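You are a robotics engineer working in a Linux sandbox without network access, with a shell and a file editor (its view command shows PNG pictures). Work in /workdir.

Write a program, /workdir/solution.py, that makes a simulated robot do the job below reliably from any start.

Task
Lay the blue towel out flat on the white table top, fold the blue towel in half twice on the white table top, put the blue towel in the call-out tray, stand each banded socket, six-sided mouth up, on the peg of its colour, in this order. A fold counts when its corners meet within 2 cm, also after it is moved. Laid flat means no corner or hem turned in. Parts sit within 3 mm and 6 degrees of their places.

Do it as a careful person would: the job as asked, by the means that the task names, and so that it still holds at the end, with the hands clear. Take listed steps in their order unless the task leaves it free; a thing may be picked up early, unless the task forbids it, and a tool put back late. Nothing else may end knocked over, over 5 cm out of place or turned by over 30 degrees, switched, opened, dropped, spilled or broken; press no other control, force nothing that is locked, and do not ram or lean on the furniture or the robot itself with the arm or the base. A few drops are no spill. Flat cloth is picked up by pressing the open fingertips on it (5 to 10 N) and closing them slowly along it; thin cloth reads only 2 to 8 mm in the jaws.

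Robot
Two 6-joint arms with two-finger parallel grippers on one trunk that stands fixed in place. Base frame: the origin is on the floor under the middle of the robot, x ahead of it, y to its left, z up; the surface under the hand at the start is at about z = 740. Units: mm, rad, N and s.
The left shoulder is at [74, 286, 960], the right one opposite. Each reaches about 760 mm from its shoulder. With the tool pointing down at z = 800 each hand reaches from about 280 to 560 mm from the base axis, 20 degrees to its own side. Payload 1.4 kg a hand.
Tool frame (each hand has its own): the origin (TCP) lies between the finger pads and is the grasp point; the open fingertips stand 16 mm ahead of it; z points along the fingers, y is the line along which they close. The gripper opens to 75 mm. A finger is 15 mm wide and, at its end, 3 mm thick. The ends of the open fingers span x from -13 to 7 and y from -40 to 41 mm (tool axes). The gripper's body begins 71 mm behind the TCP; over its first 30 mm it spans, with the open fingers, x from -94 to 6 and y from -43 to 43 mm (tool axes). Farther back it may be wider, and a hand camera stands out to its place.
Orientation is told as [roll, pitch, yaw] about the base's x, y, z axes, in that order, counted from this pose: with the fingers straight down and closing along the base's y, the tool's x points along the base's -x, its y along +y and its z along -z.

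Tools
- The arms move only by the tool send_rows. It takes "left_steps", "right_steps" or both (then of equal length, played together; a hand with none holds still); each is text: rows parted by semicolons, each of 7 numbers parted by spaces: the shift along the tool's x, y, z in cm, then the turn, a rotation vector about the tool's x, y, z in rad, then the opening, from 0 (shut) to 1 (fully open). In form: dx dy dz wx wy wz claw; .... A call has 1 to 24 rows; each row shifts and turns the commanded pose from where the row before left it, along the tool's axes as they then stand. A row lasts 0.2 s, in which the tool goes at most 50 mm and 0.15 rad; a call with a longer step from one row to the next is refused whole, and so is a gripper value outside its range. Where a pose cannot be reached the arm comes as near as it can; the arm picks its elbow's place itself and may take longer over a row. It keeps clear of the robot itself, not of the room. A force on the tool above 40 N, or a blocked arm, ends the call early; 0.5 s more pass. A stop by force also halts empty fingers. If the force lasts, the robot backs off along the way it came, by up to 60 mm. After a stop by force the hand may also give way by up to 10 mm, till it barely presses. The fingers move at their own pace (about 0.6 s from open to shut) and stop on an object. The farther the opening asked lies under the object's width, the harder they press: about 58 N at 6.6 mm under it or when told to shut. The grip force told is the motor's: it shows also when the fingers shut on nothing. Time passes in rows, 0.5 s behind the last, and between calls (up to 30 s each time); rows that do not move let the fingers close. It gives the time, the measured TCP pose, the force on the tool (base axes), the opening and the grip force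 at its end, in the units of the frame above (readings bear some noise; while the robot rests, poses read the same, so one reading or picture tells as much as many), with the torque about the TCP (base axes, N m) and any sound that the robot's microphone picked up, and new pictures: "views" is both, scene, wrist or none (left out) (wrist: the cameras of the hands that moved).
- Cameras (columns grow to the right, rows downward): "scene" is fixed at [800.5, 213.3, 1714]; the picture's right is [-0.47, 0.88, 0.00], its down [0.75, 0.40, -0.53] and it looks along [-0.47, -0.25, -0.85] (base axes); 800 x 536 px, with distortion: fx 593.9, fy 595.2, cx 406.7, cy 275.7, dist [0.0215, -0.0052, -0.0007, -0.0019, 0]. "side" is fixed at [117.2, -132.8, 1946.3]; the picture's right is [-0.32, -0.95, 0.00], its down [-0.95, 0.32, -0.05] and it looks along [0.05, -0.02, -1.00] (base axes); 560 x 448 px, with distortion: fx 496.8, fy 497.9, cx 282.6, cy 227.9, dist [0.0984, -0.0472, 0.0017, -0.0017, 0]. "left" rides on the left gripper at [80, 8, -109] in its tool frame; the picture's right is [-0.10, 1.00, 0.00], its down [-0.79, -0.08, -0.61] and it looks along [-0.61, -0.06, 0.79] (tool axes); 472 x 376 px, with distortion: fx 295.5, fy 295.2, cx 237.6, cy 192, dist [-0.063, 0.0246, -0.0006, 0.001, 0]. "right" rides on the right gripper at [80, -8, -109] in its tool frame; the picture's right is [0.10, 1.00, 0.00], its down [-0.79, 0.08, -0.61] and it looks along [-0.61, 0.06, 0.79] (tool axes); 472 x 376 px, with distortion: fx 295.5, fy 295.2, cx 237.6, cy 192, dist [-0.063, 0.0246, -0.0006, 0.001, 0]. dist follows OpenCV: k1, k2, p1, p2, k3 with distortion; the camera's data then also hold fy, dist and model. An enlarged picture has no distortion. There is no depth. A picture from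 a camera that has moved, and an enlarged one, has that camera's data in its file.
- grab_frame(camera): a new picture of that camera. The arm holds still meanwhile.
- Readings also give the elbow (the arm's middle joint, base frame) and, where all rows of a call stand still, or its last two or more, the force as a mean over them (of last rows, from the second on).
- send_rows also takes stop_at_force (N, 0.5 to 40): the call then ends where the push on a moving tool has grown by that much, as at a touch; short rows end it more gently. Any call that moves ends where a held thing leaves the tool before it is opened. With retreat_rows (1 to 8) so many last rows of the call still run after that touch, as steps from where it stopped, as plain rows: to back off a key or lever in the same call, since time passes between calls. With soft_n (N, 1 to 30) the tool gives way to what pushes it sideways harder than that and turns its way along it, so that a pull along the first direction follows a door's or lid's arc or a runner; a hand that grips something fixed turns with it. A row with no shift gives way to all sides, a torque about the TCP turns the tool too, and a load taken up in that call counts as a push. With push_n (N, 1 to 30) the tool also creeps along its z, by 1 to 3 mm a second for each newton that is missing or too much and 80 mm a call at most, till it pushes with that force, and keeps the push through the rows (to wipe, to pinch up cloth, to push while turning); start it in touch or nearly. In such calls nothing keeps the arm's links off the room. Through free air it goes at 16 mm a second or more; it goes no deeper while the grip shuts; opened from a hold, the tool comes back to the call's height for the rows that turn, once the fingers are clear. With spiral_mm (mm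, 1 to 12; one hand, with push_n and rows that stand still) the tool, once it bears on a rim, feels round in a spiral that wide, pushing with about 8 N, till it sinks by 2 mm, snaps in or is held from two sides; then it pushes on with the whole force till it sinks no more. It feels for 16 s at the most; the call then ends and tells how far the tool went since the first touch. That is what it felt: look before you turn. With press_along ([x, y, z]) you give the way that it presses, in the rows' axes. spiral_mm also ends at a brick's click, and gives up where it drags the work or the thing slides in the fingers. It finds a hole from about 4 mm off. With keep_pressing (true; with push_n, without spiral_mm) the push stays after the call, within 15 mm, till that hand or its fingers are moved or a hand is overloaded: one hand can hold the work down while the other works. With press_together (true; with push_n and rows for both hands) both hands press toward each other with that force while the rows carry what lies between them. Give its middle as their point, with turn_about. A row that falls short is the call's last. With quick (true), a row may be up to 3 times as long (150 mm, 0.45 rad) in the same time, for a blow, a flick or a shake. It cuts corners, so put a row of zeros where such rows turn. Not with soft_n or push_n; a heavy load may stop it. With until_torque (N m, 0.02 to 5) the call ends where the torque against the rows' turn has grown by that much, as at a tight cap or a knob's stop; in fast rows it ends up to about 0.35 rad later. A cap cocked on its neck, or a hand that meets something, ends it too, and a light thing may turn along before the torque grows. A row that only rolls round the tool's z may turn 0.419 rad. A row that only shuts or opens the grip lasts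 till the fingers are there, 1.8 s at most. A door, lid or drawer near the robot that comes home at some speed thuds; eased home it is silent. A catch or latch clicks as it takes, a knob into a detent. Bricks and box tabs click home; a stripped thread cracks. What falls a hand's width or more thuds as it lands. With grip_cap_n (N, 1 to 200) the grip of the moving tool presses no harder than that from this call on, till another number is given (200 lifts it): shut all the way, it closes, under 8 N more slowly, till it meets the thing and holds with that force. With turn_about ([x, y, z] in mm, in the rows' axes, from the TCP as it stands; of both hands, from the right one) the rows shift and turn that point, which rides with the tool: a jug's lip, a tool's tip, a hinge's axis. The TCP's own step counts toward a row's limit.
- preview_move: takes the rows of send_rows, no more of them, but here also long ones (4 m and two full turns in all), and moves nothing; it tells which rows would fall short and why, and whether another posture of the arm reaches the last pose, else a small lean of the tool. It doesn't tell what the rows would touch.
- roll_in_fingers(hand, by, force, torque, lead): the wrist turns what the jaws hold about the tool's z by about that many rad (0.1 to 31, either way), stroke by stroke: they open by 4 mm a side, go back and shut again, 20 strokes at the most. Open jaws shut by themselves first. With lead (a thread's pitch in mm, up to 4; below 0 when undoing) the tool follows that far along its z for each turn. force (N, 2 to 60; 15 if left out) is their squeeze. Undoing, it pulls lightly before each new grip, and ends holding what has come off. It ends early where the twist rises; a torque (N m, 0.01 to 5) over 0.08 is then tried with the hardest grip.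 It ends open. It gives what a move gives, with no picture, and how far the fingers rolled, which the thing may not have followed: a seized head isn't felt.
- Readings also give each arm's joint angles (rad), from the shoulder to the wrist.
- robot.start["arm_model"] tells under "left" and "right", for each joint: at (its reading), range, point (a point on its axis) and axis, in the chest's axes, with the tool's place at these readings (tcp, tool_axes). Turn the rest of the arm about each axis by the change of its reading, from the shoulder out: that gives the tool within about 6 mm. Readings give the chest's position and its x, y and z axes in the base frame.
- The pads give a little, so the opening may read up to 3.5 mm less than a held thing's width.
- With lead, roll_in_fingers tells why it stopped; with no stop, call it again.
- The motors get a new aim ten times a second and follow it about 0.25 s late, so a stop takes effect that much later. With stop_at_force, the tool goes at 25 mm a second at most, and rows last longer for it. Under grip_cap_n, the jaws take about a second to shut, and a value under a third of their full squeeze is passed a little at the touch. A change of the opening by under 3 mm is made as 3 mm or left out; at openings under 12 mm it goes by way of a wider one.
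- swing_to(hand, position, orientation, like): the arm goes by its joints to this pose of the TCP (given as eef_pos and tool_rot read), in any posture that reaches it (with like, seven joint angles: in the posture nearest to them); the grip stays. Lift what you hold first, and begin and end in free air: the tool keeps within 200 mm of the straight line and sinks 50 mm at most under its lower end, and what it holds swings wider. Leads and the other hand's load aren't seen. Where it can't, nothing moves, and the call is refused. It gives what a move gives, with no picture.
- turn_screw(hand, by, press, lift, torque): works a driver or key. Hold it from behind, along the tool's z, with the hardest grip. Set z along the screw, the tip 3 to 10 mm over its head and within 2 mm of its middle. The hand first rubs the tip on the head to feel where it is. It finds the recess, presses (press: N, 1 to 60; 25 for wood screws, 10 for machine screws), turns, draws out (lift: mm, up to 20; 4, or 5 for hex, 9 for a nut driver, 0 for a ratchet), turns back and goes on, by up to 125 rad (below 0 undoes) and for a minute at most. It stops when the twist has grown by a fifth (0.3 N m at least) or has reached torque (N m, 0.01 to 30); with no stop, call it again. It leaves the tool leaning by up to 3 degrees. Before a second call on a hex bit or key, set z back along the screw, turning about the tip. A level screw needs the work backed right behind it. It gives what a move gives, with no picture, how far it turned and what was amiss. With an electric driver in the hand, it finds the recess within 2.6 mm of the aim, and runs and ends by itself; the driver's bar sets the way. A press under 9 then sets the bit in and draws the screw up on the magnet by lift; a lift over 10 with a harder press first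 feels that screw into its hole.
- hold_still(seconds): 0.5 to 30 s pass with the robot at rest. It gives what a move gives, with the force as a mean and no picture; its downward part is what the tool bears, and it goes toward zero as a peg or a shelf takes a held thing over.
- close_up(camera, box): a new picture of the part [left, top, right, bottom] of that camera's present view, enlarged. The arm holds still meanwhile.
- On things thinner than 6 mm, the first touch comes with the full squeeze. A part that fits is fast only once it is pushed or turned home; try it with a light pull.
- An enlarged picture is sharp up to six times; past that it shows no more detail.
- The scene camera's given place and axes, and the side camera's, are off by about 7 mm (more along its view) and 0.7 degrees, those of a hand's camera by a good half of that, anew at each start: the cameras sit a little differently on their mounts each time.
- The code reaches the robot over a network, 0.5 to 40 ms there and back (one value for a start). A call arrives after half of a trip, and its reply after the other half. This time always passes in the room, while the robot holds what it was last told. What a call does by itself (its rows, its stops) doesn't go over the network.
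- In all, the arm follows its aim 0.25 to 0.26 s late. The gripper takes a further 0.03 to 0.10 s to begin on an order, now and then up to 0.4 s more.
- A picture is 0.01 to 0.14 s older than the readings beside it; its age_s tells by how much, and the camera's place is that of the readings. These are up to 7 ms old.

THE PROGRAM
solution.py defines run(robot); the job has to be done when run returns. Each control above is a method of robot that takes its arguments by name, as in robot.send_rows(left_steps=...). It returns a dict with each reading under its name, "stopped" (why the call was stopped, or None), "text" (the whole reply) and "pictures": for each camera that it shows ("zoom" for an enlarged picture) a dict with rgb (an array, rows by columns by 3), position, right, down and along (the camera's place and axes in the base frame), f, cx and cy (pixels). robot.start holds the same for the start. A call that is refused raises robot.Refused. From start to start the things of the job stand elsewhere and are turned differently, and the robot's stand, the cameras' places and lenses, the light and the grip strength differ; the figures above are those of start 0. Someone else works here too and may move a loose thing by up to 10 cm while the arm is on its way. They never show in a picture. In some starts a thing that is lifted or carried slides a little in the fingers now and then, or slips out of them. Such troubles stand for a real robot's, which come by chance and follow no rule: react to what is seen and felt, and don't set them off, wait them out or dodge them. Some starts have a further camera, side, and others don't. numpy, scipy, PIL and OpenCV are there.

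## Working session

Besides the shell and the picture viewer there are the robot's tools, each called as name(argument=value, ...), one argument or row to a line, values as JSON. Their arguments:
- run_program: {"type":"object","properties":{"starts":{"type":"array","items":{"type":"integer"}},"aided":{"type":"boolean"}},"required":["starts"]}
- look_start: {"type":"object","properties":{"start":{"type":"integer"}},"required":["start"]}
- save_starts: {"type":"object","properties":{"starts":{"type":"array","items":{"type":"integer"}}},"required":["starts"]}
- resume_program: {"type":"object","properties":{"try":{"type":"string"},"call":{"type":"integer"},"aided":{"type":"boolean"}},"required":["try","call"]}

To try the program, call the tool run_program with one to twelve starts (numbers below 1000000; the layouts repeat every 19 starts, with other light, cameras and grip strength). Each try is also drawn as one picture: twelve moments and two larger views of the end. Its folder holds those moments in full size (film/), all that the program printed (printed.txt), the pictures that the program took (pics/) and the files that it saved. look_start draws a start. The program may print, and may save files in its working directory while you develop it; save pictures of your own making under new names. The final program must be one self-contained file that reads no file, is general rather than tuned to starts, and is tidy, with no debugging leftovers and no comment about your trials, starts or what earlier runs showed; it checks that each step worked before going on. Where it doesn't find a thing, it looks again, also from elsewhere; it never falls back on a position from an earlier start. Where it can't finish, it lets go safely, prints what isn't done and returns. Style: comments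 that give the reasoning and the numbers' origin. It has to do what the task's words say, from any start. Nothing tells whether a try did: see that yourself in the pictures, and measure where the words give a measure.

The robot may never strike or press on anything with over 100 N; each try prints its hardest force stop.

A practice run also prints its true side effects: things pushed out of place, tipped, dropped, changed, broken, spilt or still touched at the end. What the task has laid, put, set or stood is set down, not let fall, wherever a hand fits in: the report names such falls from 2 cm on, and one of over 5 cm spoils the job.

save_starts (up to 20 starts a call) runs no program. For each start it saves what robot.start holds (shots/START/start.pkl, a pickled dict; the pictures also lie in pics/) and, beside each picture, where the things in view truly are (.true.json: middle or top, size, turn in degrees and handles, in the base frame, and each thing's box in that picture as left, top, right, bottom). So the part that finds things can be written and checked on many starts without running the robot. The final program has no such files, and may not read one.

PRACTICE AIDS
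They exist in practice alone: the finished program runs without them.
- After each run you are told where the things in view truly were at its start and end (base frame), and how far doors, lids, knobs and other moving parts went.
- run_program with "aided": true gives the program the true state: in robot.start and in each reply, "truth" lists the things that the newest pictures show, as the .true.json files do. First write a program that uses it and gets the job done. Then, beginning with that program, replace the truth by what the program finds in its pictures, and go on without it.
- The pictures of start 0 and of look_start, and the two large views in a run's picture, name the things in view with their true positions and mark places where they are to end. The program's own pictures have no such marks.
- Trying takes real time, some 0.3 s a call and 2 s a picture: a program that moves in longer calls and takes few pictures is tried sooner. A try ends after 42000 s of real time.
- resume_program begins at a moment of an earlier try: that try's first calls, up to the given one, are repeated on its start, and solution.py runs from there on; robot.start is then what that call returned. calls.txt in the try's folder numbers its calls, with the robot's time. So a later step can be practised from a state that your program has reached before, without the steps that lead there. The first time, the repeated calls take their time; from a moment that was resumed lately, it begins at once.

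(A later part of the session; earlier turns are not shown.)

View /workdir/tmp/a.png

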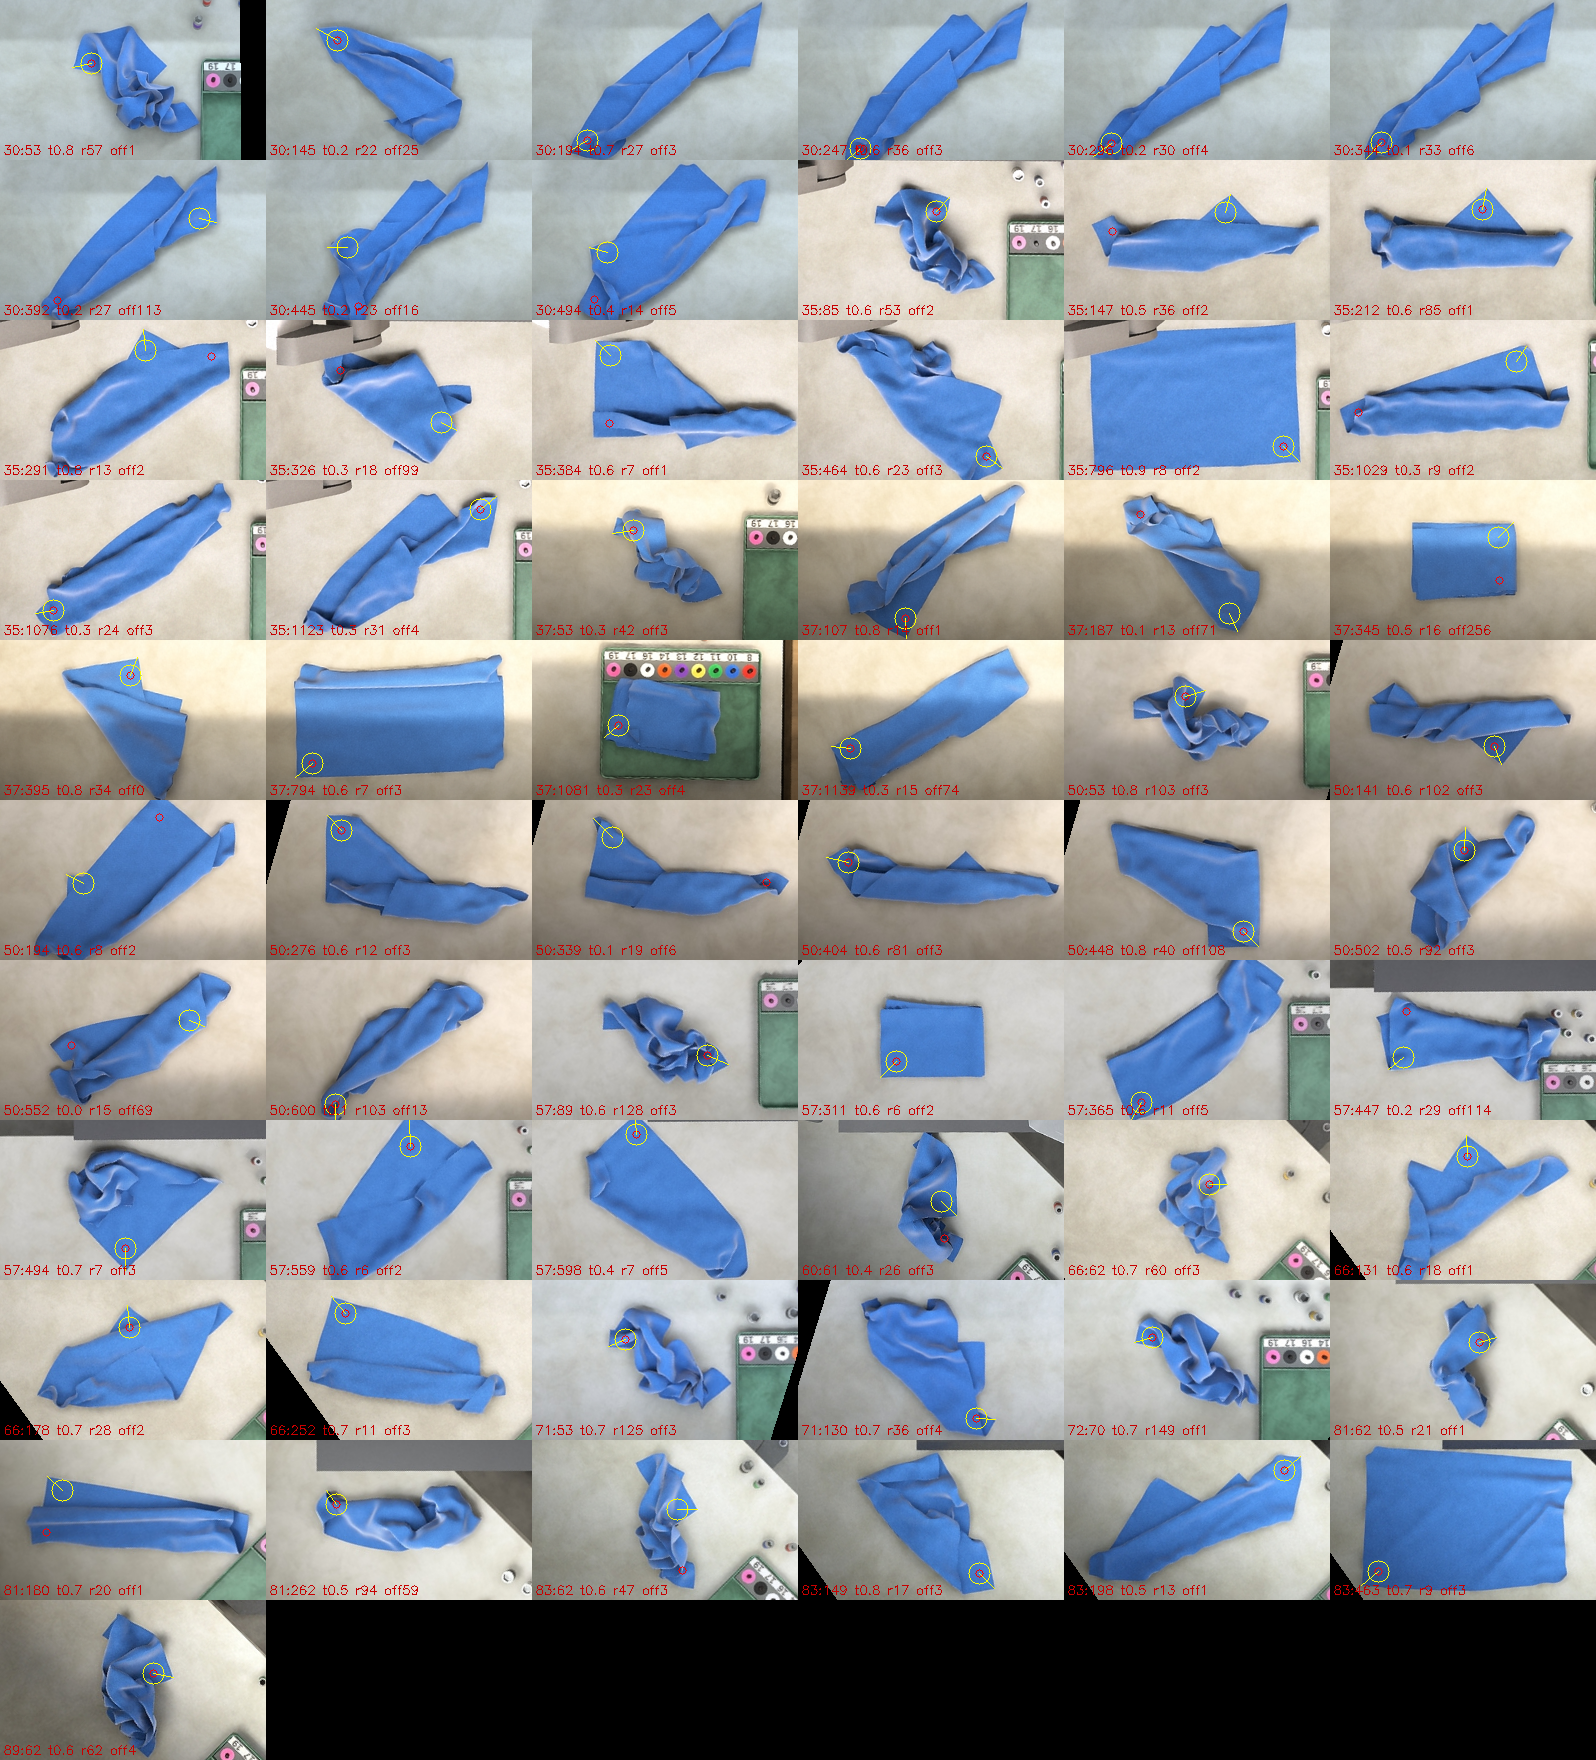

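```bash
cd /workdir && wc -l src/*.py && cat src/60_towel.py
```

```text
   148 src/10_geometry.py
    87 src/20_view.py
   319 src/30_rig.py
   268 src/40_rail.py
    78 src/45_table.py
   211 src/50_outline.py
   254 src/60_towel.py
   328 src/62_lay.py
   291 src/64_fold.py
   203 src/70_sight.py
   309 src/72_sockets.py
   231 src/74_handle.py
    98 src/80_job.py
  2825 total


# ----------------------------------------------------------------------------------------------
# Taking hold of the towel and letting it go
# ----------------------------------------------------------------------------------------------

PINCH_OPENING = 48.0  # the towel is stiff: between fingers much closer than 40 mm it does not buckle up
PINCH_FORCE = 7.0     # the task asks for 5 to 10 N
WIPE_FORCE = 2.5      # enough to draw the whole towel along
INSET = 9.0           # of the fingertips from the outline
HELD = INSET + 1.5 + PINCH_OPENING  # from the hem to where the cloth leaves the inner finger
SET_DOWN = 8.0        # height of the fingers' ends over the cloth's bed when they let go
SLOW = 60.0           # mm/s near things: the arm stops 0.25 s late, and at this pace stays well under 100 N
ARM_GAP = 60.0
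FOREARM_HALF = 60.0   # half of the arm's widest link, from pictures
LONGEST_HANG = 500.0  # held this high near a corner, the towel clears the tray and the sockets


class Cloth:
    def __init__(self, shop):
        self.shop, self.rig, self.lane = shop, shop.rig, shop.lane
        self.middle = shop.lane.place(TOWEL_SHORT / 2, 100)

    def survey(self, park=True):
        """The towel's outlines, the one seen most from above first. A hand looks too if the fixed cameras
        do not show all of it, or if there is only the one that looks at a slant."""
        rig = self.rig
        if park:
            rig.park()
        for half in (340, 520):
            square = [self.middle + (x, y, 0) for x in (-half, half) for y in (-half, half)]
            outlines = self.outlines_in([rig.look_at(name, square) for name in rig.fixed], half + 100)
            whole = [o for o in outlines if self.in_full_view(o)]
            if whole or not park:
                break
        if park and (not whole or len(rig.fixed) < 2):
            whole = self.look_from_above(outlines) + whole
        if not (whole or outlines):
            raise GiveUp('the towel was not found')
        outlines = sorted(whole or outlines, key=lambda o: -unit(o.view.p - o.middle)[2])
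        self.middle = outlines[0].middle
        return outlines

    def look_from_above(self, outlines):
        """The nearer hand takes pictures from high up, till they cover the towel and its surroundings.
        Returns the outline in their mosaic as a list of one, or of none if that does not show it all."""
        def steeply_seen(view, points):
            return rig.clear_of_fingers(hand, view, points) & (dist(points, view.p) < 0.8 * (view.p[2] - CLOTH_Z))

        rig, pieces, found = self.rig, [], []
        self.middle = outlines[0].middle if outlines else self.middle
        hand = min(HANDS, key=lambda hand: dist(self.middle, SHOULDER[hand]))
        plan = Plan(at_height(self.middle, CLOTH_Z), 440, 1.0)
        spots, poses = plan.points()[::20, ::20].reshape(-1, 3), rig.lookouts(hand, self.middle)
        worths = np.array([steeply_seen(view, spots) * (1 - dist(spots, view.p) / 1000) for view in (rig.outlook_from(hand, *pose) for pose in poses)])
        while len(pieces) < 6:
            rims = [outline.rim[::20] for outline in found + outlines]
            gains = worths @ (dist(spots[:, None], np.vstack(rims)).min(1) < 35 if rims else np.ones(len(spots)))
            if gains.max() < 2:
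                break
            rig.move({hand: rig.way_to(hand, *poses[gains.argmax()])}, speed=240, rest=1)
            view = rig.look(hand)
            worths[gains.argmax()] = worths[:, steeply_seen(view, spots)] = 0
            pieces.append((view, steeply_seen(view, plan.points())))
            found = self.outlines_in([mosaic(plan, pieces)], 440)
        log('mosaic', hand, len(poses), [fmt(view.p) for view, _ in pieces])
        rig.park([hand])
        return [o for o in found if np.isfinite([o.view.sample(o.rim + 6 * toward(k * np.pi / 2)) for k in range(4)]).all()]

    def outlines_in(self, views, half):
        return [o for o in (Outline(view, self.middle, half, self.shop.rail.covers) for view in views) if o.found]

    def in_full_view(self, outline):
        arms = np.vstack([self.rig.body(hand, *self.rig.pose(hand)) for hand in HANDS])
        view, rim = outline.view, outline.rim[::10]
        sights = (rim - view.p) / np.linalg.norm(rim - view.p, axis=1, keepdims=True)
        return view.shows(rim, 3).all() and np.linalg.norm(np.cross(sights[:, None], arms - view.p), axis=-1).min() > FOREARM_HALF

    def holds(self, hand):
        return self.rig.jaws[hand] == 0 and self.rig.opening(hand) > 0.7  # empty jaws read 0, cloth 1.3 mm or more

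    def plan_pinch(self, outline, hand, corner, yaw):
        """Cost, aim, spot and tool axes of the best pinch at a corner, or None if it is out of reach.

        The ridge should run along `yaw`, where the cloth will be pulled taut; it then leaves no pleat.
        """
        rig, best = self.rig, None
        for turn in (0, 0.25, -0.25, 0.5, -0.5, 0.8, -0.8, 1.2, -1.2, 1.57):
            for flip in (0, np.pi):
                cost = 40 * abs(turn) + 8 * flip
                spot = outline.pinch_spot(corner, aim(yaw + turn), PINCH_OPENING, INSET, self.shop.free_for_fingers)
                if spot is None or (best and cost + dist(spot, corner) >= best[0]):
                    continue
                deeper = spot + np.outer(range(0, 41 if chest_gap(spot) < 110 else 1, 10), AHEAD)  # next to the chest, it may have to be
                spot, lean = next(((spot, lean) for spot in deeper
                                   for lean in [rig.least_lean(hand, [spot, spot + 40 * UP], yaw + turn + flip)] if lean is not None), (None, None))
                if spot is None:
                    continue
                R = aim(yaw + turn + flip, lean)
                cost += dist(spot, corner) + 25 * abs(lean)
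                if (best is None or cost < best[0]) and min(rig.arm_gap({hand: (spot + up * UP, R)}) for up in (0, 65, 130)) > ARM_GAP:
                    best = cost, spot if dist(spot, deeper[0]) > 5 else corner, spot, R
        return best

    def hover(self, hand, spot, R, height):
        """Brings the open hand over a spot. Returns its camera's view, or None if it did not get there."""
        rig = self.rig
        rig.jaws[hand] = FULL_OPENING
        over = rig.within_reach(hand, at_height(spot, TABLE_Z) + height * R[:, 2] / R[2, 2], R)
        rig.move({hand: rig.way_to(hand, *over)}, speed=240, rest=1)
        return rig.look(hand) if rig.reached(hand, over[0]) else None

    def aim_at_corner(self, hand, corner, spot, R, opening, inset):
        """The hand's own camera settles the last millimetres. None if the towel no longer lies as it was seen."""
        view = self.hover(hand, spot, R, 65)
        near = view and Outline(view, spot, 130, self.shop.rail.covers, least_area=1200, bridge=31)  # sheen leaves pale streaks
        exact = near.pinch_spot(corner, R, opening, inset, self.shop.free_for_fingers) if near and near.found else None
        pose = exact is not None and self.rig.within_reach(hand, at_height(exact, self.shop.bed(exact)), R, margin=0.04)
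        return pose if pose and np.linalg.norm(pose[0] - spot) < max(30, 0.65 * opening) else None

    def pinch_corners(self, grips):
        """Takes the cloth at corners: {hand: (aim, spot, axes)}. Where layers lie on each other, it takes a wider and firmer pinch."""
        for opening, inset, force in ((PINCH_OPENING, INSET, PINCH_FORCE), (56.0, 14.0, 10.0), (72.0, 12.0, 15.0)):
            poses = {}
            for hand in [hand for hand in grips if not self.holds(hand)]:
                poses[hand] = self.aim_at_corner(hand, *grips[hand], opening, inset)
                if poses[hand] is None:
                    return False
            if not poses or self.close_on(poses, opening, force):
                return True
        return False

    def aim_at(self, outline, poses, height):
        """Corrects poses on the flat or folded towel by the hands' cameras, which see its hems from `height`.
        None if the towel no longer lies as it was seen."""
        exact = {}
        for hand, (spot, R) in poses.items():
            view = self.hover(hand, spot, R, height / R[2, 2] ** 2)  # a leaning camera sees the table only far ahead
            spot = view and outline.as_seen(spot, view, lambda points: self.rig.clear_of_fingers(hand, view, points))
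            if spot is None:
                return None
            exact[hand] = at_height(spot, TABLE_Z), R
        return exact

    def pressing(self, hands, force):
        down = unit(sum(self.rig.axes(hand).T @ -UP for hand in hands))
        return dict(push_n=force, press_along=down.tolist())

    def slide_jaws(self, hands, opening, force, motion=lambda a, b: np.zeros(6)):
        """Opens or shuts fingertips that press on the cloth, 6 mm a row. `motion` gives the hand's shift
        and turn in the base's axes while the opening goes from a to b."""
        rig = self.rig
        rig.jaws.update({hand: opening for hand in hands})
        for _ in range(5):  # a ridge that buckles between the fingers can pass for a loss and end the call
            now = max(rig.opening(hand) for hand in hands)
            openings = np.r_[np.linspace(now, opening, int(abs(opening - now) / 6) + 2), [opening] * 3]
            rows = {hand: [] for hand in hands}
            for hand in hands:
                R = rig.axes(hand)
                for a, b in zip(openings, openings[1:]):
                    shift, turn = np.split(motion(a, b), 2)
                    rows[hand].append(np.r_[R.T @ shift / 10, R.T @ turn, a / FULL_OPENING])  # the arm lags the jaws by a row
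                    R = rot(turn) @ R
            if LOST not in (rig.send(rows, **self.pressing(hands, force)) or ''):
                break

    def touch_down(self, poses, opening, force, thick=2.0):
        rig, hands = self.rig, list(poses)
        rig.jaws.update({hand: opening for hand in hands})
        for height, speed in ((45, 150), (thick + 12, SLOW), (thick + 5, SLOW)):  # each step makes good what the last one fell short of
            goals = {hand: [(spot + height * UP, R)] for hand, (spot, R) in poses.items()}
            if rig.move(goals, speed=speed) or not all(rig.reached(hand, goals[hand][0][0]) for hand in hands):
                return False
        for hand in hands:
            rig.set_jaws(hand, [opening] * 8, **self.pressing([hand], force))
        return True

    def close_on(self, poses, opening=PINCH_OPENING, force=PINCH_FORCE, thick=2.0, **motion):
        if not self.touch_down(poses, opening, force, thick):
            return False
        rig = self.rig
        self.slide_jaws(list(poses), 0, force, **motion)
        return self.carry({hand: [(at_height(rig.tip(hand), spot[2] + 25 + thick), rig.axes(hand) if motion else R)]
                           for hand, (spot, R) in poses.items()}, speed=100)

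    def carry(self, paths, **options):
        """Moves hands that hold cloth. Tells whether they got there and all still hold it."""
        for attempt in range(6):
            stopped = self.rig.move(paths, **options)
            if not (stopped and (LOST in stopped or stopped == FELL_SHORT and attempt < 2) and all(map(self.holds, paths))):
                break
            # A ridge that settles in the jaws can pass for a loss and end the call; go on from there.
            passed = min(np.linalg.norm([pose[0] - self.rig.tip(hand) for pose in path], axis=1).argmin() for hand, path in paths.items())
            paths = {hand: path[passed:] for hand, path in paths.items()}
        return not stopped and all(map(self.holds, paths))

    def let_go(self, hands, along=np.zeros(3), opening=PINCH_OPENING):
        """Opens the fingers. Moving by half the opening meanwhile keeps the trailing finger at rest;
        a tilted hand also rises, or its lower finger would sink onto the cloth and drag it."""
        rig = self.rig
        rig.jaws.update({hand: opening for hand in hands})
        rig.move({hand: [(rig.tip(hand) + (along + abs(rig.axes(hand)[2, 1]) * UP) * opening / 2, rig.axes(hand))] for hand in hands}, speed=SLOW, rest=2)
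        rig.shift(hands, UP * 50, speed=120)

    def back_off(self, hand):
        """Opens the fingers and draws them out of the cloth the way they point."""
        self.rig.set_jaws(hand, [30] * 2)
        self.rig.shift(hand, -90 * self.rig.axes(hand)[:, 2], speed=120)

    def wipe(self, steps):
        """Both hands press lightly on the near corners and draw them toward the robot and apart.

        A step is (toward, apart, opening). Pressing harder, the fingertips would stick to the table.
        """
        rig, lane = self.rig, self.lane
        rig.jaws.update({hand: steps[-1][2] for hand in HANDS})
        rig.send({hand: [np.r_[rig.axes(hand).T @ (way * apart * lane.side - near * lane.out) / 10, 0, 0, 0, gap / FULL_OPENING]
                         for near, apart, gap in steps] for hand, way in zip(HANDS, (-1, 1))}, **self.pressing(HANDS, WIPE_FORCE))
        rig.move({hand: [(rig.tip(hand) + by, rig.axes(hand)) for by in (20 * UP, 60 * UP + 20 * lane.out)] for hand in HANDS}, speed=120)

    def put_down(self):
        """Draws whatever is still held onto the lane in a line, so that nothing falls and no heap forms."""
        rig, lane = self.rig, self.lane
        if all(map(self.holds, HANDS)) and np.linalg.norm(rig.tip('left') - rig.tip('right')) < 220:  # too close to move side by side
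            self.back_off('left')
        hands = [hand for hand in HANDS if self.holds(hand)]
        rig.park([hand for hand in HANDS if hand not in hands])
        for _ in range(2 if hands else 0):
            paths = {}
            for hand in hands:
                tip, way = rig.tip(hand), []
                if tip[2] > TABLE_Z + 60 or lane.gap(tip) > 30:
                    side = np.clip((tip - lane.origin) @ lane.side, 15, TOWEL_LONG)
                    first, last = (side, side) if len(hands) == 2 else (60, 400) if hand == 'right' else (120, 15)
                    high = np.clip(tip[2] - TABLE_Z, 220 if lane.gap(tip) < 30 else LONGEST_HANG, LONGEST_HANG)
                    way = [at_height(tip, TABLE_Z + high), lane.place(240, first, high), lane.place(240, first, min(high, 380))]
                    tip = lane.place(60, last)
                paths[hand] = rig.carry_poses(hand, way + [at_height(tip, CLOTH_Z + 2 * SET_DOWN)], yaw_of(rig.axes(hand)))
            if self.carry(paths, speed=150) or all(rig.tip(hand)[2] < TABLE_Z + 60 for hand in hands if self.holds(hand)):
                break
        if hands:
            self.let_go(hands)
            self.middle = lane.place(TOWEL_SHORT / 2, TOWEL_LONG / 2)

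    def hem_poses(self, span, way, left_way=None):
        """Poses that lead the hem between the hands along (out, up) over the lane; the left end may lag."""
        rig, lane, inset = self.rig, self.lane, 15.0
        line = rig.tip('right') - rig.tip('left')
        turn = wrap(heading(lane.side) - heading(line)) if dist(line, [0, 0]) > 150 else 0.0
        left_way = left_way or way
        sides = np.sqrt(span ** 2 - (np.subtract(way, left_way) ** 2).sum(1))
        return {'left': rig.carry_poses('left', [lane.place(out, inset, up) for out, up in left_way], heading(lane.side)),
                'right': rig.carry_poses('right', [lane.place(out, inset + side, up) for (out, up), side in zip(way, sides)],
                                         yaw_of(rig.axes('right')) + turn)}
```

```bash
cd /workdir && cat src/62_lay.py
```

```text
# ----------------------------------------------------------------------------------------------
# Laying the towel out flat
# ----------------------------------------------------------------------------------------------

BITE = 18.0      # how far over its tip a hanging corner is taken
JAMMED = 8.0     # the jaws read no more than this on thin cloth (task)
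TIP_Z = 1030.0   # just over the shoulders, where level fingers reach freely
HANG_Z = 1500.0  # from here the longest hang ends at TIP_Z
GRIP_INSET = 19.0  # from a side hem to the middle of the pinch
LONGEST_HEM_SPAN = TOWEL_LONG - 4  # hands that stand farther apart hold a diagonal
CURLED, TURNED_IN = 8.0, 12.5  # by how much a corner falls short of the hems' crossing; the least that folds over is 15 mm
NEARLY_FLAT = 0.955  # share of the area; with less of it open, a corner that is turned in falsifies the diagonals
CLEAR_FACE = 5.0  # a smaller difference between the diagonals can come from how the towel was laid
DROP = TOWEL_SHORT - HELD  # how far the towel hangs under a pinched long hem


class Laying(Cloth):
    """Hangs the towel from a long hem and draws it onto the table, till it lies flat.

    What hung lowest comes to lie cleanly. So the towel is first drawn outward, which leaves
    clean corners on the near side, and then by those toward the robot.
    """

    def __init__(self, shop):
        super().__init__(shop)
        self.known_corner, self.missed_corners = None, []
        self.random = np.random.default_rng(0)  # varies the choice of corner, so that a failure is not repeated

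    def lay_out(self, anew):
        """Returns the flat towel's outline. With `anew`, it is not left as it lies even if that is flat."""
        lane, tries, last, area, face = self.lane, 0, None, 0.0, None
        while not self.shop.out_of_time(0.7):  # the rest of the time is for folding and for the sockets
            outlines = self.survey()
            outline, gain = outlines[0], outlines[0].area / TOWEL_AREA - area
            area += gain
            box, short_by, blunt = self.flaws(outline)
            if area > NEARLY_FLAT:
                face = self.face_sign(outline) + (face or 0) / 2  # earlier looks count too, for a single one can be unclear
            # A flat towel is turned over unless its face is clearly right; once on the way, only if it is clearly wrong.
            turn_over = face is not None and face < (CLEAR_FACE if area > NEARLY_FLAT else -CLEAR_FACE) and not self.shop.out_of_time(0.5)
            log('flat? short by %s area %.3f blunt %s turn %s' % (fmt(short_by), area, fmt(blunt), turn_over))
            keep = not (anew or turn_over)
            if keep and self.is_flat(outline, TURNED_IN if last == 'pressed' else CURLED):
                return outline
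            if keep and last != 'pressed' and self.is_flat(outline, 25):
                for k in np.flatnonzero(blunt >= CURLED):
                    self.press_corner(outline, box[k], unit(unit(box[k - 1] - box[k]) + unit(box[k - 3] - box[k])))
                last = 'pressed'
                continue
            anew, far_good = False, abs(short_by[2]) < 13 and blunt[2:].max() < 17
            ends = [outline.extreme(-lane.out + way * lane.side) for way in (-1, 1)]
            if far_good and not turn_over and area > 0.86 and (last == 'inward' or last == 'wiped' and gain > 0.01):
                self.smooth_near_hem(outline, ends)
                last = 'wiped'
                continue
            open_enough = (area > 0.55 and dist(*ends) > 0.72 * TOWEL_LONG
                           or last == 'outward' and area > 0.45 and dist(*ends) > 0.88 * TOWEL_LONG)
            grips = [self.plan_pinch(outline, hand, end, heading(ends[1] - ends[0])) for hand, end in zip(HANDS, ends)] \
                if open_enough and tries < 3 else [None]
            if all(grips):
                corners = self.likely_corners(outlines)
                sharp = all(any(dist(c.point, end) < 12 and c.trust > 0.2 for c in corners) for end in ends)
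                log('near hem', fmt(ends), '%.0f' % dist(*ends), last, sharp)
                span = self.pinch_corners({hand: grip[1:] for hand, grip in zip(HANDS, grips)}) \
                    and self.hang(DROP + 70, taut=abs(dist(*ends) - TOWEL_LONG) < 8)
                whole_hem = span and abs(span + 2 * GRIP_INSET - TOWEL_LONG) < 25
                tries += 0.3 if whole_hem else 1
                inward = whole_hem and not turn_over and (last == 'outward' or last == 'wiped' and sharp and far_good)
            else:
                tries, inward, face = 0, False, None
                span = self.take_any_corner(outlines) and self.take_lowest_corner() and self.take_long_hem()
            last = 'inward' if inward else 'outward'
            log('LAY', last, span)
            if not (span and (self.lay_inward(span) if inward else self.lay_outward(span))):
                last = face = None
                self.put_down()
            elif not inward and face is not None:  # laying it outward turns the towel over
                face = -face
        raise GiveUp('the towel would not lie flat')

    def face_sign(self, outline):
        """By how much the diagonal from the near left corner is the longer one; this tells which face is up.

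        The towel's weave makes one diagonal 5 to 25 mm shorter, and its corners curl once they have been creased.
        The near left corner ends on top of the packet, so it must not be one of these.
        """
        box = outline.rectangle(self.lane.side)
        from_left, from_right = (np.ptp(outline.rim @ unit(box[k + 2] - box[k])) for k in (0, 1))
        log('diagonals %.1f' % (from_left - from_right))
        return from_left - from_right

    def flaws(self, outline):
        """The corners from the near left on, how short the sides are and how blunt the corners.
        A hem turned in makes a side short, a corner turned in leaves it blunt."""
        box = outline.rectangle(self.lane.side)
        return box, np.tile([TOWEL_LONG, TOWEL_SHORT], 2) - dist(box, np.roll(box, -1, 0)), dist(box[:, None], outline.rim).min(1)

    def is_flat(self, outline, bluntest=TURNED_IN):
        _, short_by, blunt = self.flaws(outline)
        return outline.area > 0.975 * TOWEL_AREA and np.abs(short_by).max() < 10 and blunt.max() < bluntest

    def press_corner(self, outline, corner, inward):
        """A corner that was creased stands up. The shut fingers find the cloth's height, skim out over the corner and press it down."""
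        rig, first, last = self.rig, corner + 40 * inward, corner + 6 * inward
        choices = [(abs(lean) + abs(turn) / 2, hand, aim(yaw, lean)) for hand in HANDS for turn in (0, 0.5, -0.5, 1.0, -1.0)
                   for yaw in heading(inward) + turn + np.array([-0.5, 0.5]) * np.pi
                   for lean in [rig.least_lean(hand, [first, last, first + 100 * UP], yaw)] if lean is not None]
        if not (choices and self.shop.free_for_fingers(np.array([first, last])).all()):
            return
        _, hand, R = min(choices, key=lambda choice: choice[0])
        exact = self.aim_at(outline, {hand: (first, R)}, 100)
        if exact and self.touch_down(exact, 0.0, WIPE_FORCE):
            tip = rig.tip(hand) + 6 * UP
            rig.move({hand: [(tip, R), (tip + last - first, R)]}, speed=SLOW)
            rig.set_jaws(hand, [0] * 10, **self.pressing([hand], PINCH_FORCE))
            rig.shift(hand, 50 * UP, speed=120)
        log('pressed corner', hand, fmt(corner))
        rig.park([hand])

    def smooth_near_hem(self, outline, ends):
        """Wipes out what the pinches have left of their ridges. Near the chest, the fingers tilt to stay clear of it."""
        rig, lane, poses = self.rig, self.lane, {}
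        room = np.clip(min(self.shop.edge.depth(ends).min() - 10, ((ends - lane.origin) @ lane.out).min() + 12), 0, 35)
        for hand, end in zip(HANDS, ends):
            spot = outline.pinch_spot(end, aim(heading(lane.side)), 0, INSET, self.shop.free_for_fingers)
            if spot is None:
                return
            axes = [trailing(aim(heading(lane.side), lean), lane.out, tilt) for lean in np.arange(0, 0.85, 0.1) for tilt in (0, 0.2, 0.4, 0.6)]
            R = next((R for R in axes if all(rig.room(hand, spot - step * lane.out, R) > 0.06 for step in (0, room))), None)
            poses[hand] = None if R is None else self.aim_at_corner(hand, end, spot, R, 0, INSET - 2)
            if poses[hand] is None:
                return
        if self.touch_down(poses, 0.0, WIPE_FORCE):
            self.wipe([(room / 8, 2.5, 0)] * 8)

    def likely_corners(self, outlines):
        """The first outline's corners. One that lies on the table is in the same place in all views."""
        corners = outlines[0].corners()
        for other in outlines[1:]:
            seconds = other.corners()
            for corner in corners:
                same = [c.trust for c in seconds if dist(c.point, corner.point) < 12]
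                corner.trust = (corner.trust + max(same, default=0.0)) / 2
        return corners

    def take_any_corner(self, outlines):
        """The right hand pinches what looks most like a corner; the nearer it is, the longer the towel hangs.

        What it cannot reach, the left hand takes, so as to put it down in the lane.
        """
        outline, corners = outlines[0], self.likely_corners(outlines)
        for hand in ('right', 'left'):
            choices = []
            for corner in corners:
                grip = self.plan_pinch(outline, hand, corner.point, heading(corner.point - outline.middle) + np.pi / 2)
                if grip:
                    known = self.known_corner is not None and dist(corner.point, self.known_corner) < 65
                    missed = sum(dist(corner.point, point) < 25 for point in self.missed_corners)
                    worth = corner.trust + known - missed + dist(corner.point, outline.middle) / 300 - grip[0] / 200
                    choices.append((worth + self.random.uniform(0, 0.2), corner.point, grip[1:]))
            if choices:
                _, point, grip = max(choices, key=lambda choice: choice[0])
                taken = self.pinch_corners({hand: grip})
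                self.known_corner, self.missed_corners = None, [] if taken else self.missed_corners + [point]
                return taken and hand == 'right'
        return False

    def hanging_place(self):
        """A spot over the lane that is far enough from both shoulders for level fingers."""
        spots = np.array([self.lane.place(out, side) for out in range(100, 300, 20) for side in range(0, 400, 20)])
        cost = (np.abs(dist(spots, SHOULDER['left']) - 590) + 2 * np.maximum(320 - dist(spots, SHOULDER['right']), 0)
                + 2 * np.maximum(dist(spots, SHOULDER['right']) - 400, 0) + np.maximum(150 - self.shop.gap(spots), 0))
        return spots[cost.argmin()]

    def take_lowest_corner(self):
        """Wherever the towel hangs from, its lowest point is a corner. The left hand takes that in the air."""
        rig, place = self.rig, self.hanging_place()
        yaw = heading(place - SHOULDER['right'])
        clear = 200 if self.lane.gap(rig.tip('right')) < 30 else LONGEST_HANG
        if not self.carry({'right': [rig.within_reach('right', at_height(rig.tip('right'), TABLE_Z + clear), rig.axes('right')),
                                     (at_height(place, max(1200, TABLE_Z + clear)), aim(yaw, 1.1)), (at_height(place, HANG_Z), aim(yaw, 1.95))]}, speed=200):
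            return False
        yaw, lowest = heading(place - SHOULDER['left']), at_height(place, TIP_Z)
        for twist in (0.7, -1.4, 1.05, 0):
            rig.jaws['left'] = FULL_OPENING
            held, views = rig.tip('right'), []
            for turn, back in ((0, 220), (-0.6, 190), (0.5, 190), (0, 90)):
                lean = 1.5 if back > 100 else 1.6 + max(lowest[2] - 1020, 0) / 550
                R = aim(yaw + (-0.1 if turn > 0 else turn), lean)  # facing it from the right, the wrist would meet the post
                rig.move({'left': rig.way_to('left', lowest - back * aim(yaw + turn, lean)[:, 2], R)}, speed=240, rest=1)
                views.append(rig.look('left'))
                if turn >= 0:
                    lowest = lowest_point(views, held, lambda view, points: rig.clear_of_fingers('left', view, points))
                if not self.holds('right'):
                    return False
                too_high = 200 if lowest is None else min(lowest[2] - TIP_Z, 200)
                if too_high > 90 and held[2] > HANG_Z - 30:  # a short hang is lowered to the left hand
                    self.carry({'right': [(held - too_high * UP, rig.axes('right'))]}, speed=150)
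                    lowest = at_height(place, TIP_Z)
                    break
                if lowest is None:
                    return False
            else:
                log('lowest', fmt(lowest)); true_corners()
                rig.go('left', lowest + BITE * UP + 26 * R[:, 2], R, speed=100, rest=1)
                rig.set_jaws('left', [50, 25, 0, 0, 0])
                if self.holds('left') and rig.opening('left') < JAMMED:
                    return True
                # A corner that shows its face meets the jaws with its hems, and jams or springs out. So the towel is turned.
                rig.set_jaws('left', [FULL_OPENING] * 3)
                rig.shift('left', -160 * R[:, 2], speed=120)
                self.carry({'right': [(rig.tip('right'), rot(twist * UP) @ rig.axes('right'))]})
        return False

    def take_long_hem(self):
        """The left hand keeps its corner while the right one moves to the other end of its long hem.

        Held by a diagonal, the towel lies down as two triangles. The long hem must be the upper
        one's, since what lies on a hem stays draped over it when it is lifted; laying the towel
        outward instead puts the other triangle on top. Returns the hands' span.
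        """
        rig, lane = self.rig, self.lane
        span = self.hang(DROP + 100)
        for _ in range(3):
            # Under a diagonal the side corners hang 170 to 250 mm deep.
            if not (span and self.carry(self.hem_poses(span, [(lane.depth, 290), (lane.depth, 255), (lane.depth - 150, 170), (60, 30), (40, 20)]), speed=130)):
                return None
            self.middle = lane.place(TOWEL_SHORT / 2, span / 2)
            outline, corner = self.free_hem_end(rig.tip('right'), 0.8)
            if corner is None and outline.area > 0.65 * TOWEL_AREA:  # it was the hem already
                return self.hang(DROP + 130)
            if corner is None and span > 330:
                if not (self.carry(self.hem_poses(span, [(60, 200), (15, 290)]), speed=170)
                        and self.carry(self.hem_poses(span, [(15, 255), (170, 165), (300, 30), (320, 20)],
                                                      [(15, 255), (110, 190), (150, 110), (150, 100)]), speed=130)):
                    return None
                released = rig.tip('right')
                self.let_go(['right'])
                rig.park(['right'])
                outline, corner = self.free_hem_end(released, 0.5)
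            else:
                self.let_go(['right'])
            grip = corner is not None and self.plan_pinch(outline, 'right', corner, heading(corner - rig.tip('left')))
            if not (grip and self.pinch_corners({'right': grip[1:]})):
                break
            span = self.hang(DROP + 130)
            if not span or span < LONGEST_HEM_SPAN:
                return span
        else:
            return None
        # The kept corner is a true one. Hung from that next time, the towel comes down by a diagonal.
        if self.carry({'left': rig.carry_poses('left', [lane.place(70, 0, 2 * SET_DOWN)], heading(lane.side))}, speed=100):
            self.known_corner = rig.tip('left')
            self.let_go(['left'])
        return None

    def free_hem_end(self, other, evidence):
        """An outline and a corner in it, away from the `other` one, from which a long hem runs uncovered to the left hand."""
        held = self.rig.tip('left')
        outlines = self.survey(park=False)
        choices = [(outline.hem_evidence(corner.point, held), corner.trust, outline, corner.point)
                   for outline in outlines for corner in outline.corners()
                   if 0.75 < np.linalg.norm(corner.point - held) / TOWEL_LONG < 1.03 and dist(corner.point, other) > 150]
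        log('hem ends', ' '.join('%s %.2f %.2f' % (fmt(c[3]), c[0], c[1]) for c in choices))
        choices = [choice for choice in choices if choice[0] > evidence]
        return max(choices, key=lambda choice: choice[0] + choice[1] / 2)[2:] if choices else (outlines[0], None)

    def hang(self, up, taut=False):
        """Lifts the towel between the hands and pulls it taut. Returns their span, or None if it slipped."""
        rig = self.rig
        span = np.linalg.norm(rig.tip('right') - rig.tip('left')) - (0 if taut else 10)
        ends = self.hem_poses(span, [(150, up)])
        rise = max(TABLE_Z + 190 - min(rig.tip(hand)[2] for hand in HANDS), 0)
        if not self.carry({hand: [rig.within_reach(hand, rig.tip(hand) + rise * UP, rig.axes(hand))] + ends[hand] for hand in HANDS}, speed=170):
            return None
        if not all(rig.reached(hand, ends[hand][0][0]) for hand in HANDS) and not self.carry(ends):
            return None
        span = span if taut else self.stretch()
        log('span', span); rig.look('scene'); true_corners()
        return span

    def stretch(self):
        """The right hand creeps away till the cloth is taut. The push is told beyond the joints'
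        friction, which would set off a stop by force at once."""
        rig, span = self.rig, 0.0
        while all(map(self.holds, HANDS)):
            line = rig.tip('right') - rig.tip('left')
            if np.linalg.norm(line) < span + 12 or np.linalg.norm(line) > TOWEL_DIAGONAL:
                return np.linalg.norm(line) - 12  # this much the pull has stretched it
            span = np.linalg.norm(line)
            rig.set_jaws('right', [0] * 12, push_n=4.0, press_along=(rig.axes('right').T @ unit(line)).tolist())
        return None

    def lay_outward(self, span):
        """The lower hem meets the table on a gentle slope, which turns it backward wherever it hangs
        between 170 and 260 mm deep. How the held hem lands does not matter."""
        last = min(self.lane.depth - 40, 290)
        if not self.carry(self.hem_poses(span, [(10, 310), (10, 265), (145, 170), (last, 75), (last - 40, 20)]), speed=130):
            return False
        self.let_go(HANDS)
        self.middle = self.lane.place(TOWEL_SHORT / 2, span / 2)
        return True

    def lay_inward(self, span):
        """Draws the towel toward the robot. The hem hangs over the pinch's ridge like a flap; sinking
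        a little backward at the end turns it forward, under the leading fingertips."""
        first = self.lane.depth
        last = max(first - 290, 90)  # the near hem ends 90 mm nearer than this
        touch = first - last - 190  # the rest of the way lays the hanging length down
        way = [(first, DROP + 40), (first, DROP + 18), (first - touch, DROP - 30), (last + 40, 62), (last, 50)]
        if not self.carry(self.hem_poses(span, way), speed=130):
            return False
        snap(self, 'over')
        down = self.hem_poses(span, [(last + 15, SET_DOWN)])
        for hand, [(tip, R)] in down.items():  # the leading fingertip goes a little lower, so that it surely draws the hem
            lean = self.rig.least_lean(hand, [tip, tip - 50 * self.lane.out], yaw_of(R))
            down[hand] = [(tip, R if lean is None else trailing(aim(yaw_of(R), lean), -self.lane.out, 0.07))]
        if not self.carry(down, speed=SLOW):
            return False
        snap(self, 'down')
        # The fingertips press on the cloth and open, the trailing ones at rest; then they wipe the ridge flat.
        opening = PINCH_OPENING + 8
        self.rig.set_jaws(HANDS, [0] * 8, **self.pressing(HANDS, WIPE_FORCE + 0.5))
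        self.wipe([(opening / 16, 0, opening * k / 8) for k in range(1, 9)] + [(5, 1.5, opening)] * 8)
        self.middle = self.lane.place(TOWEL_SHORT / 2, span / 2)
        return True
```

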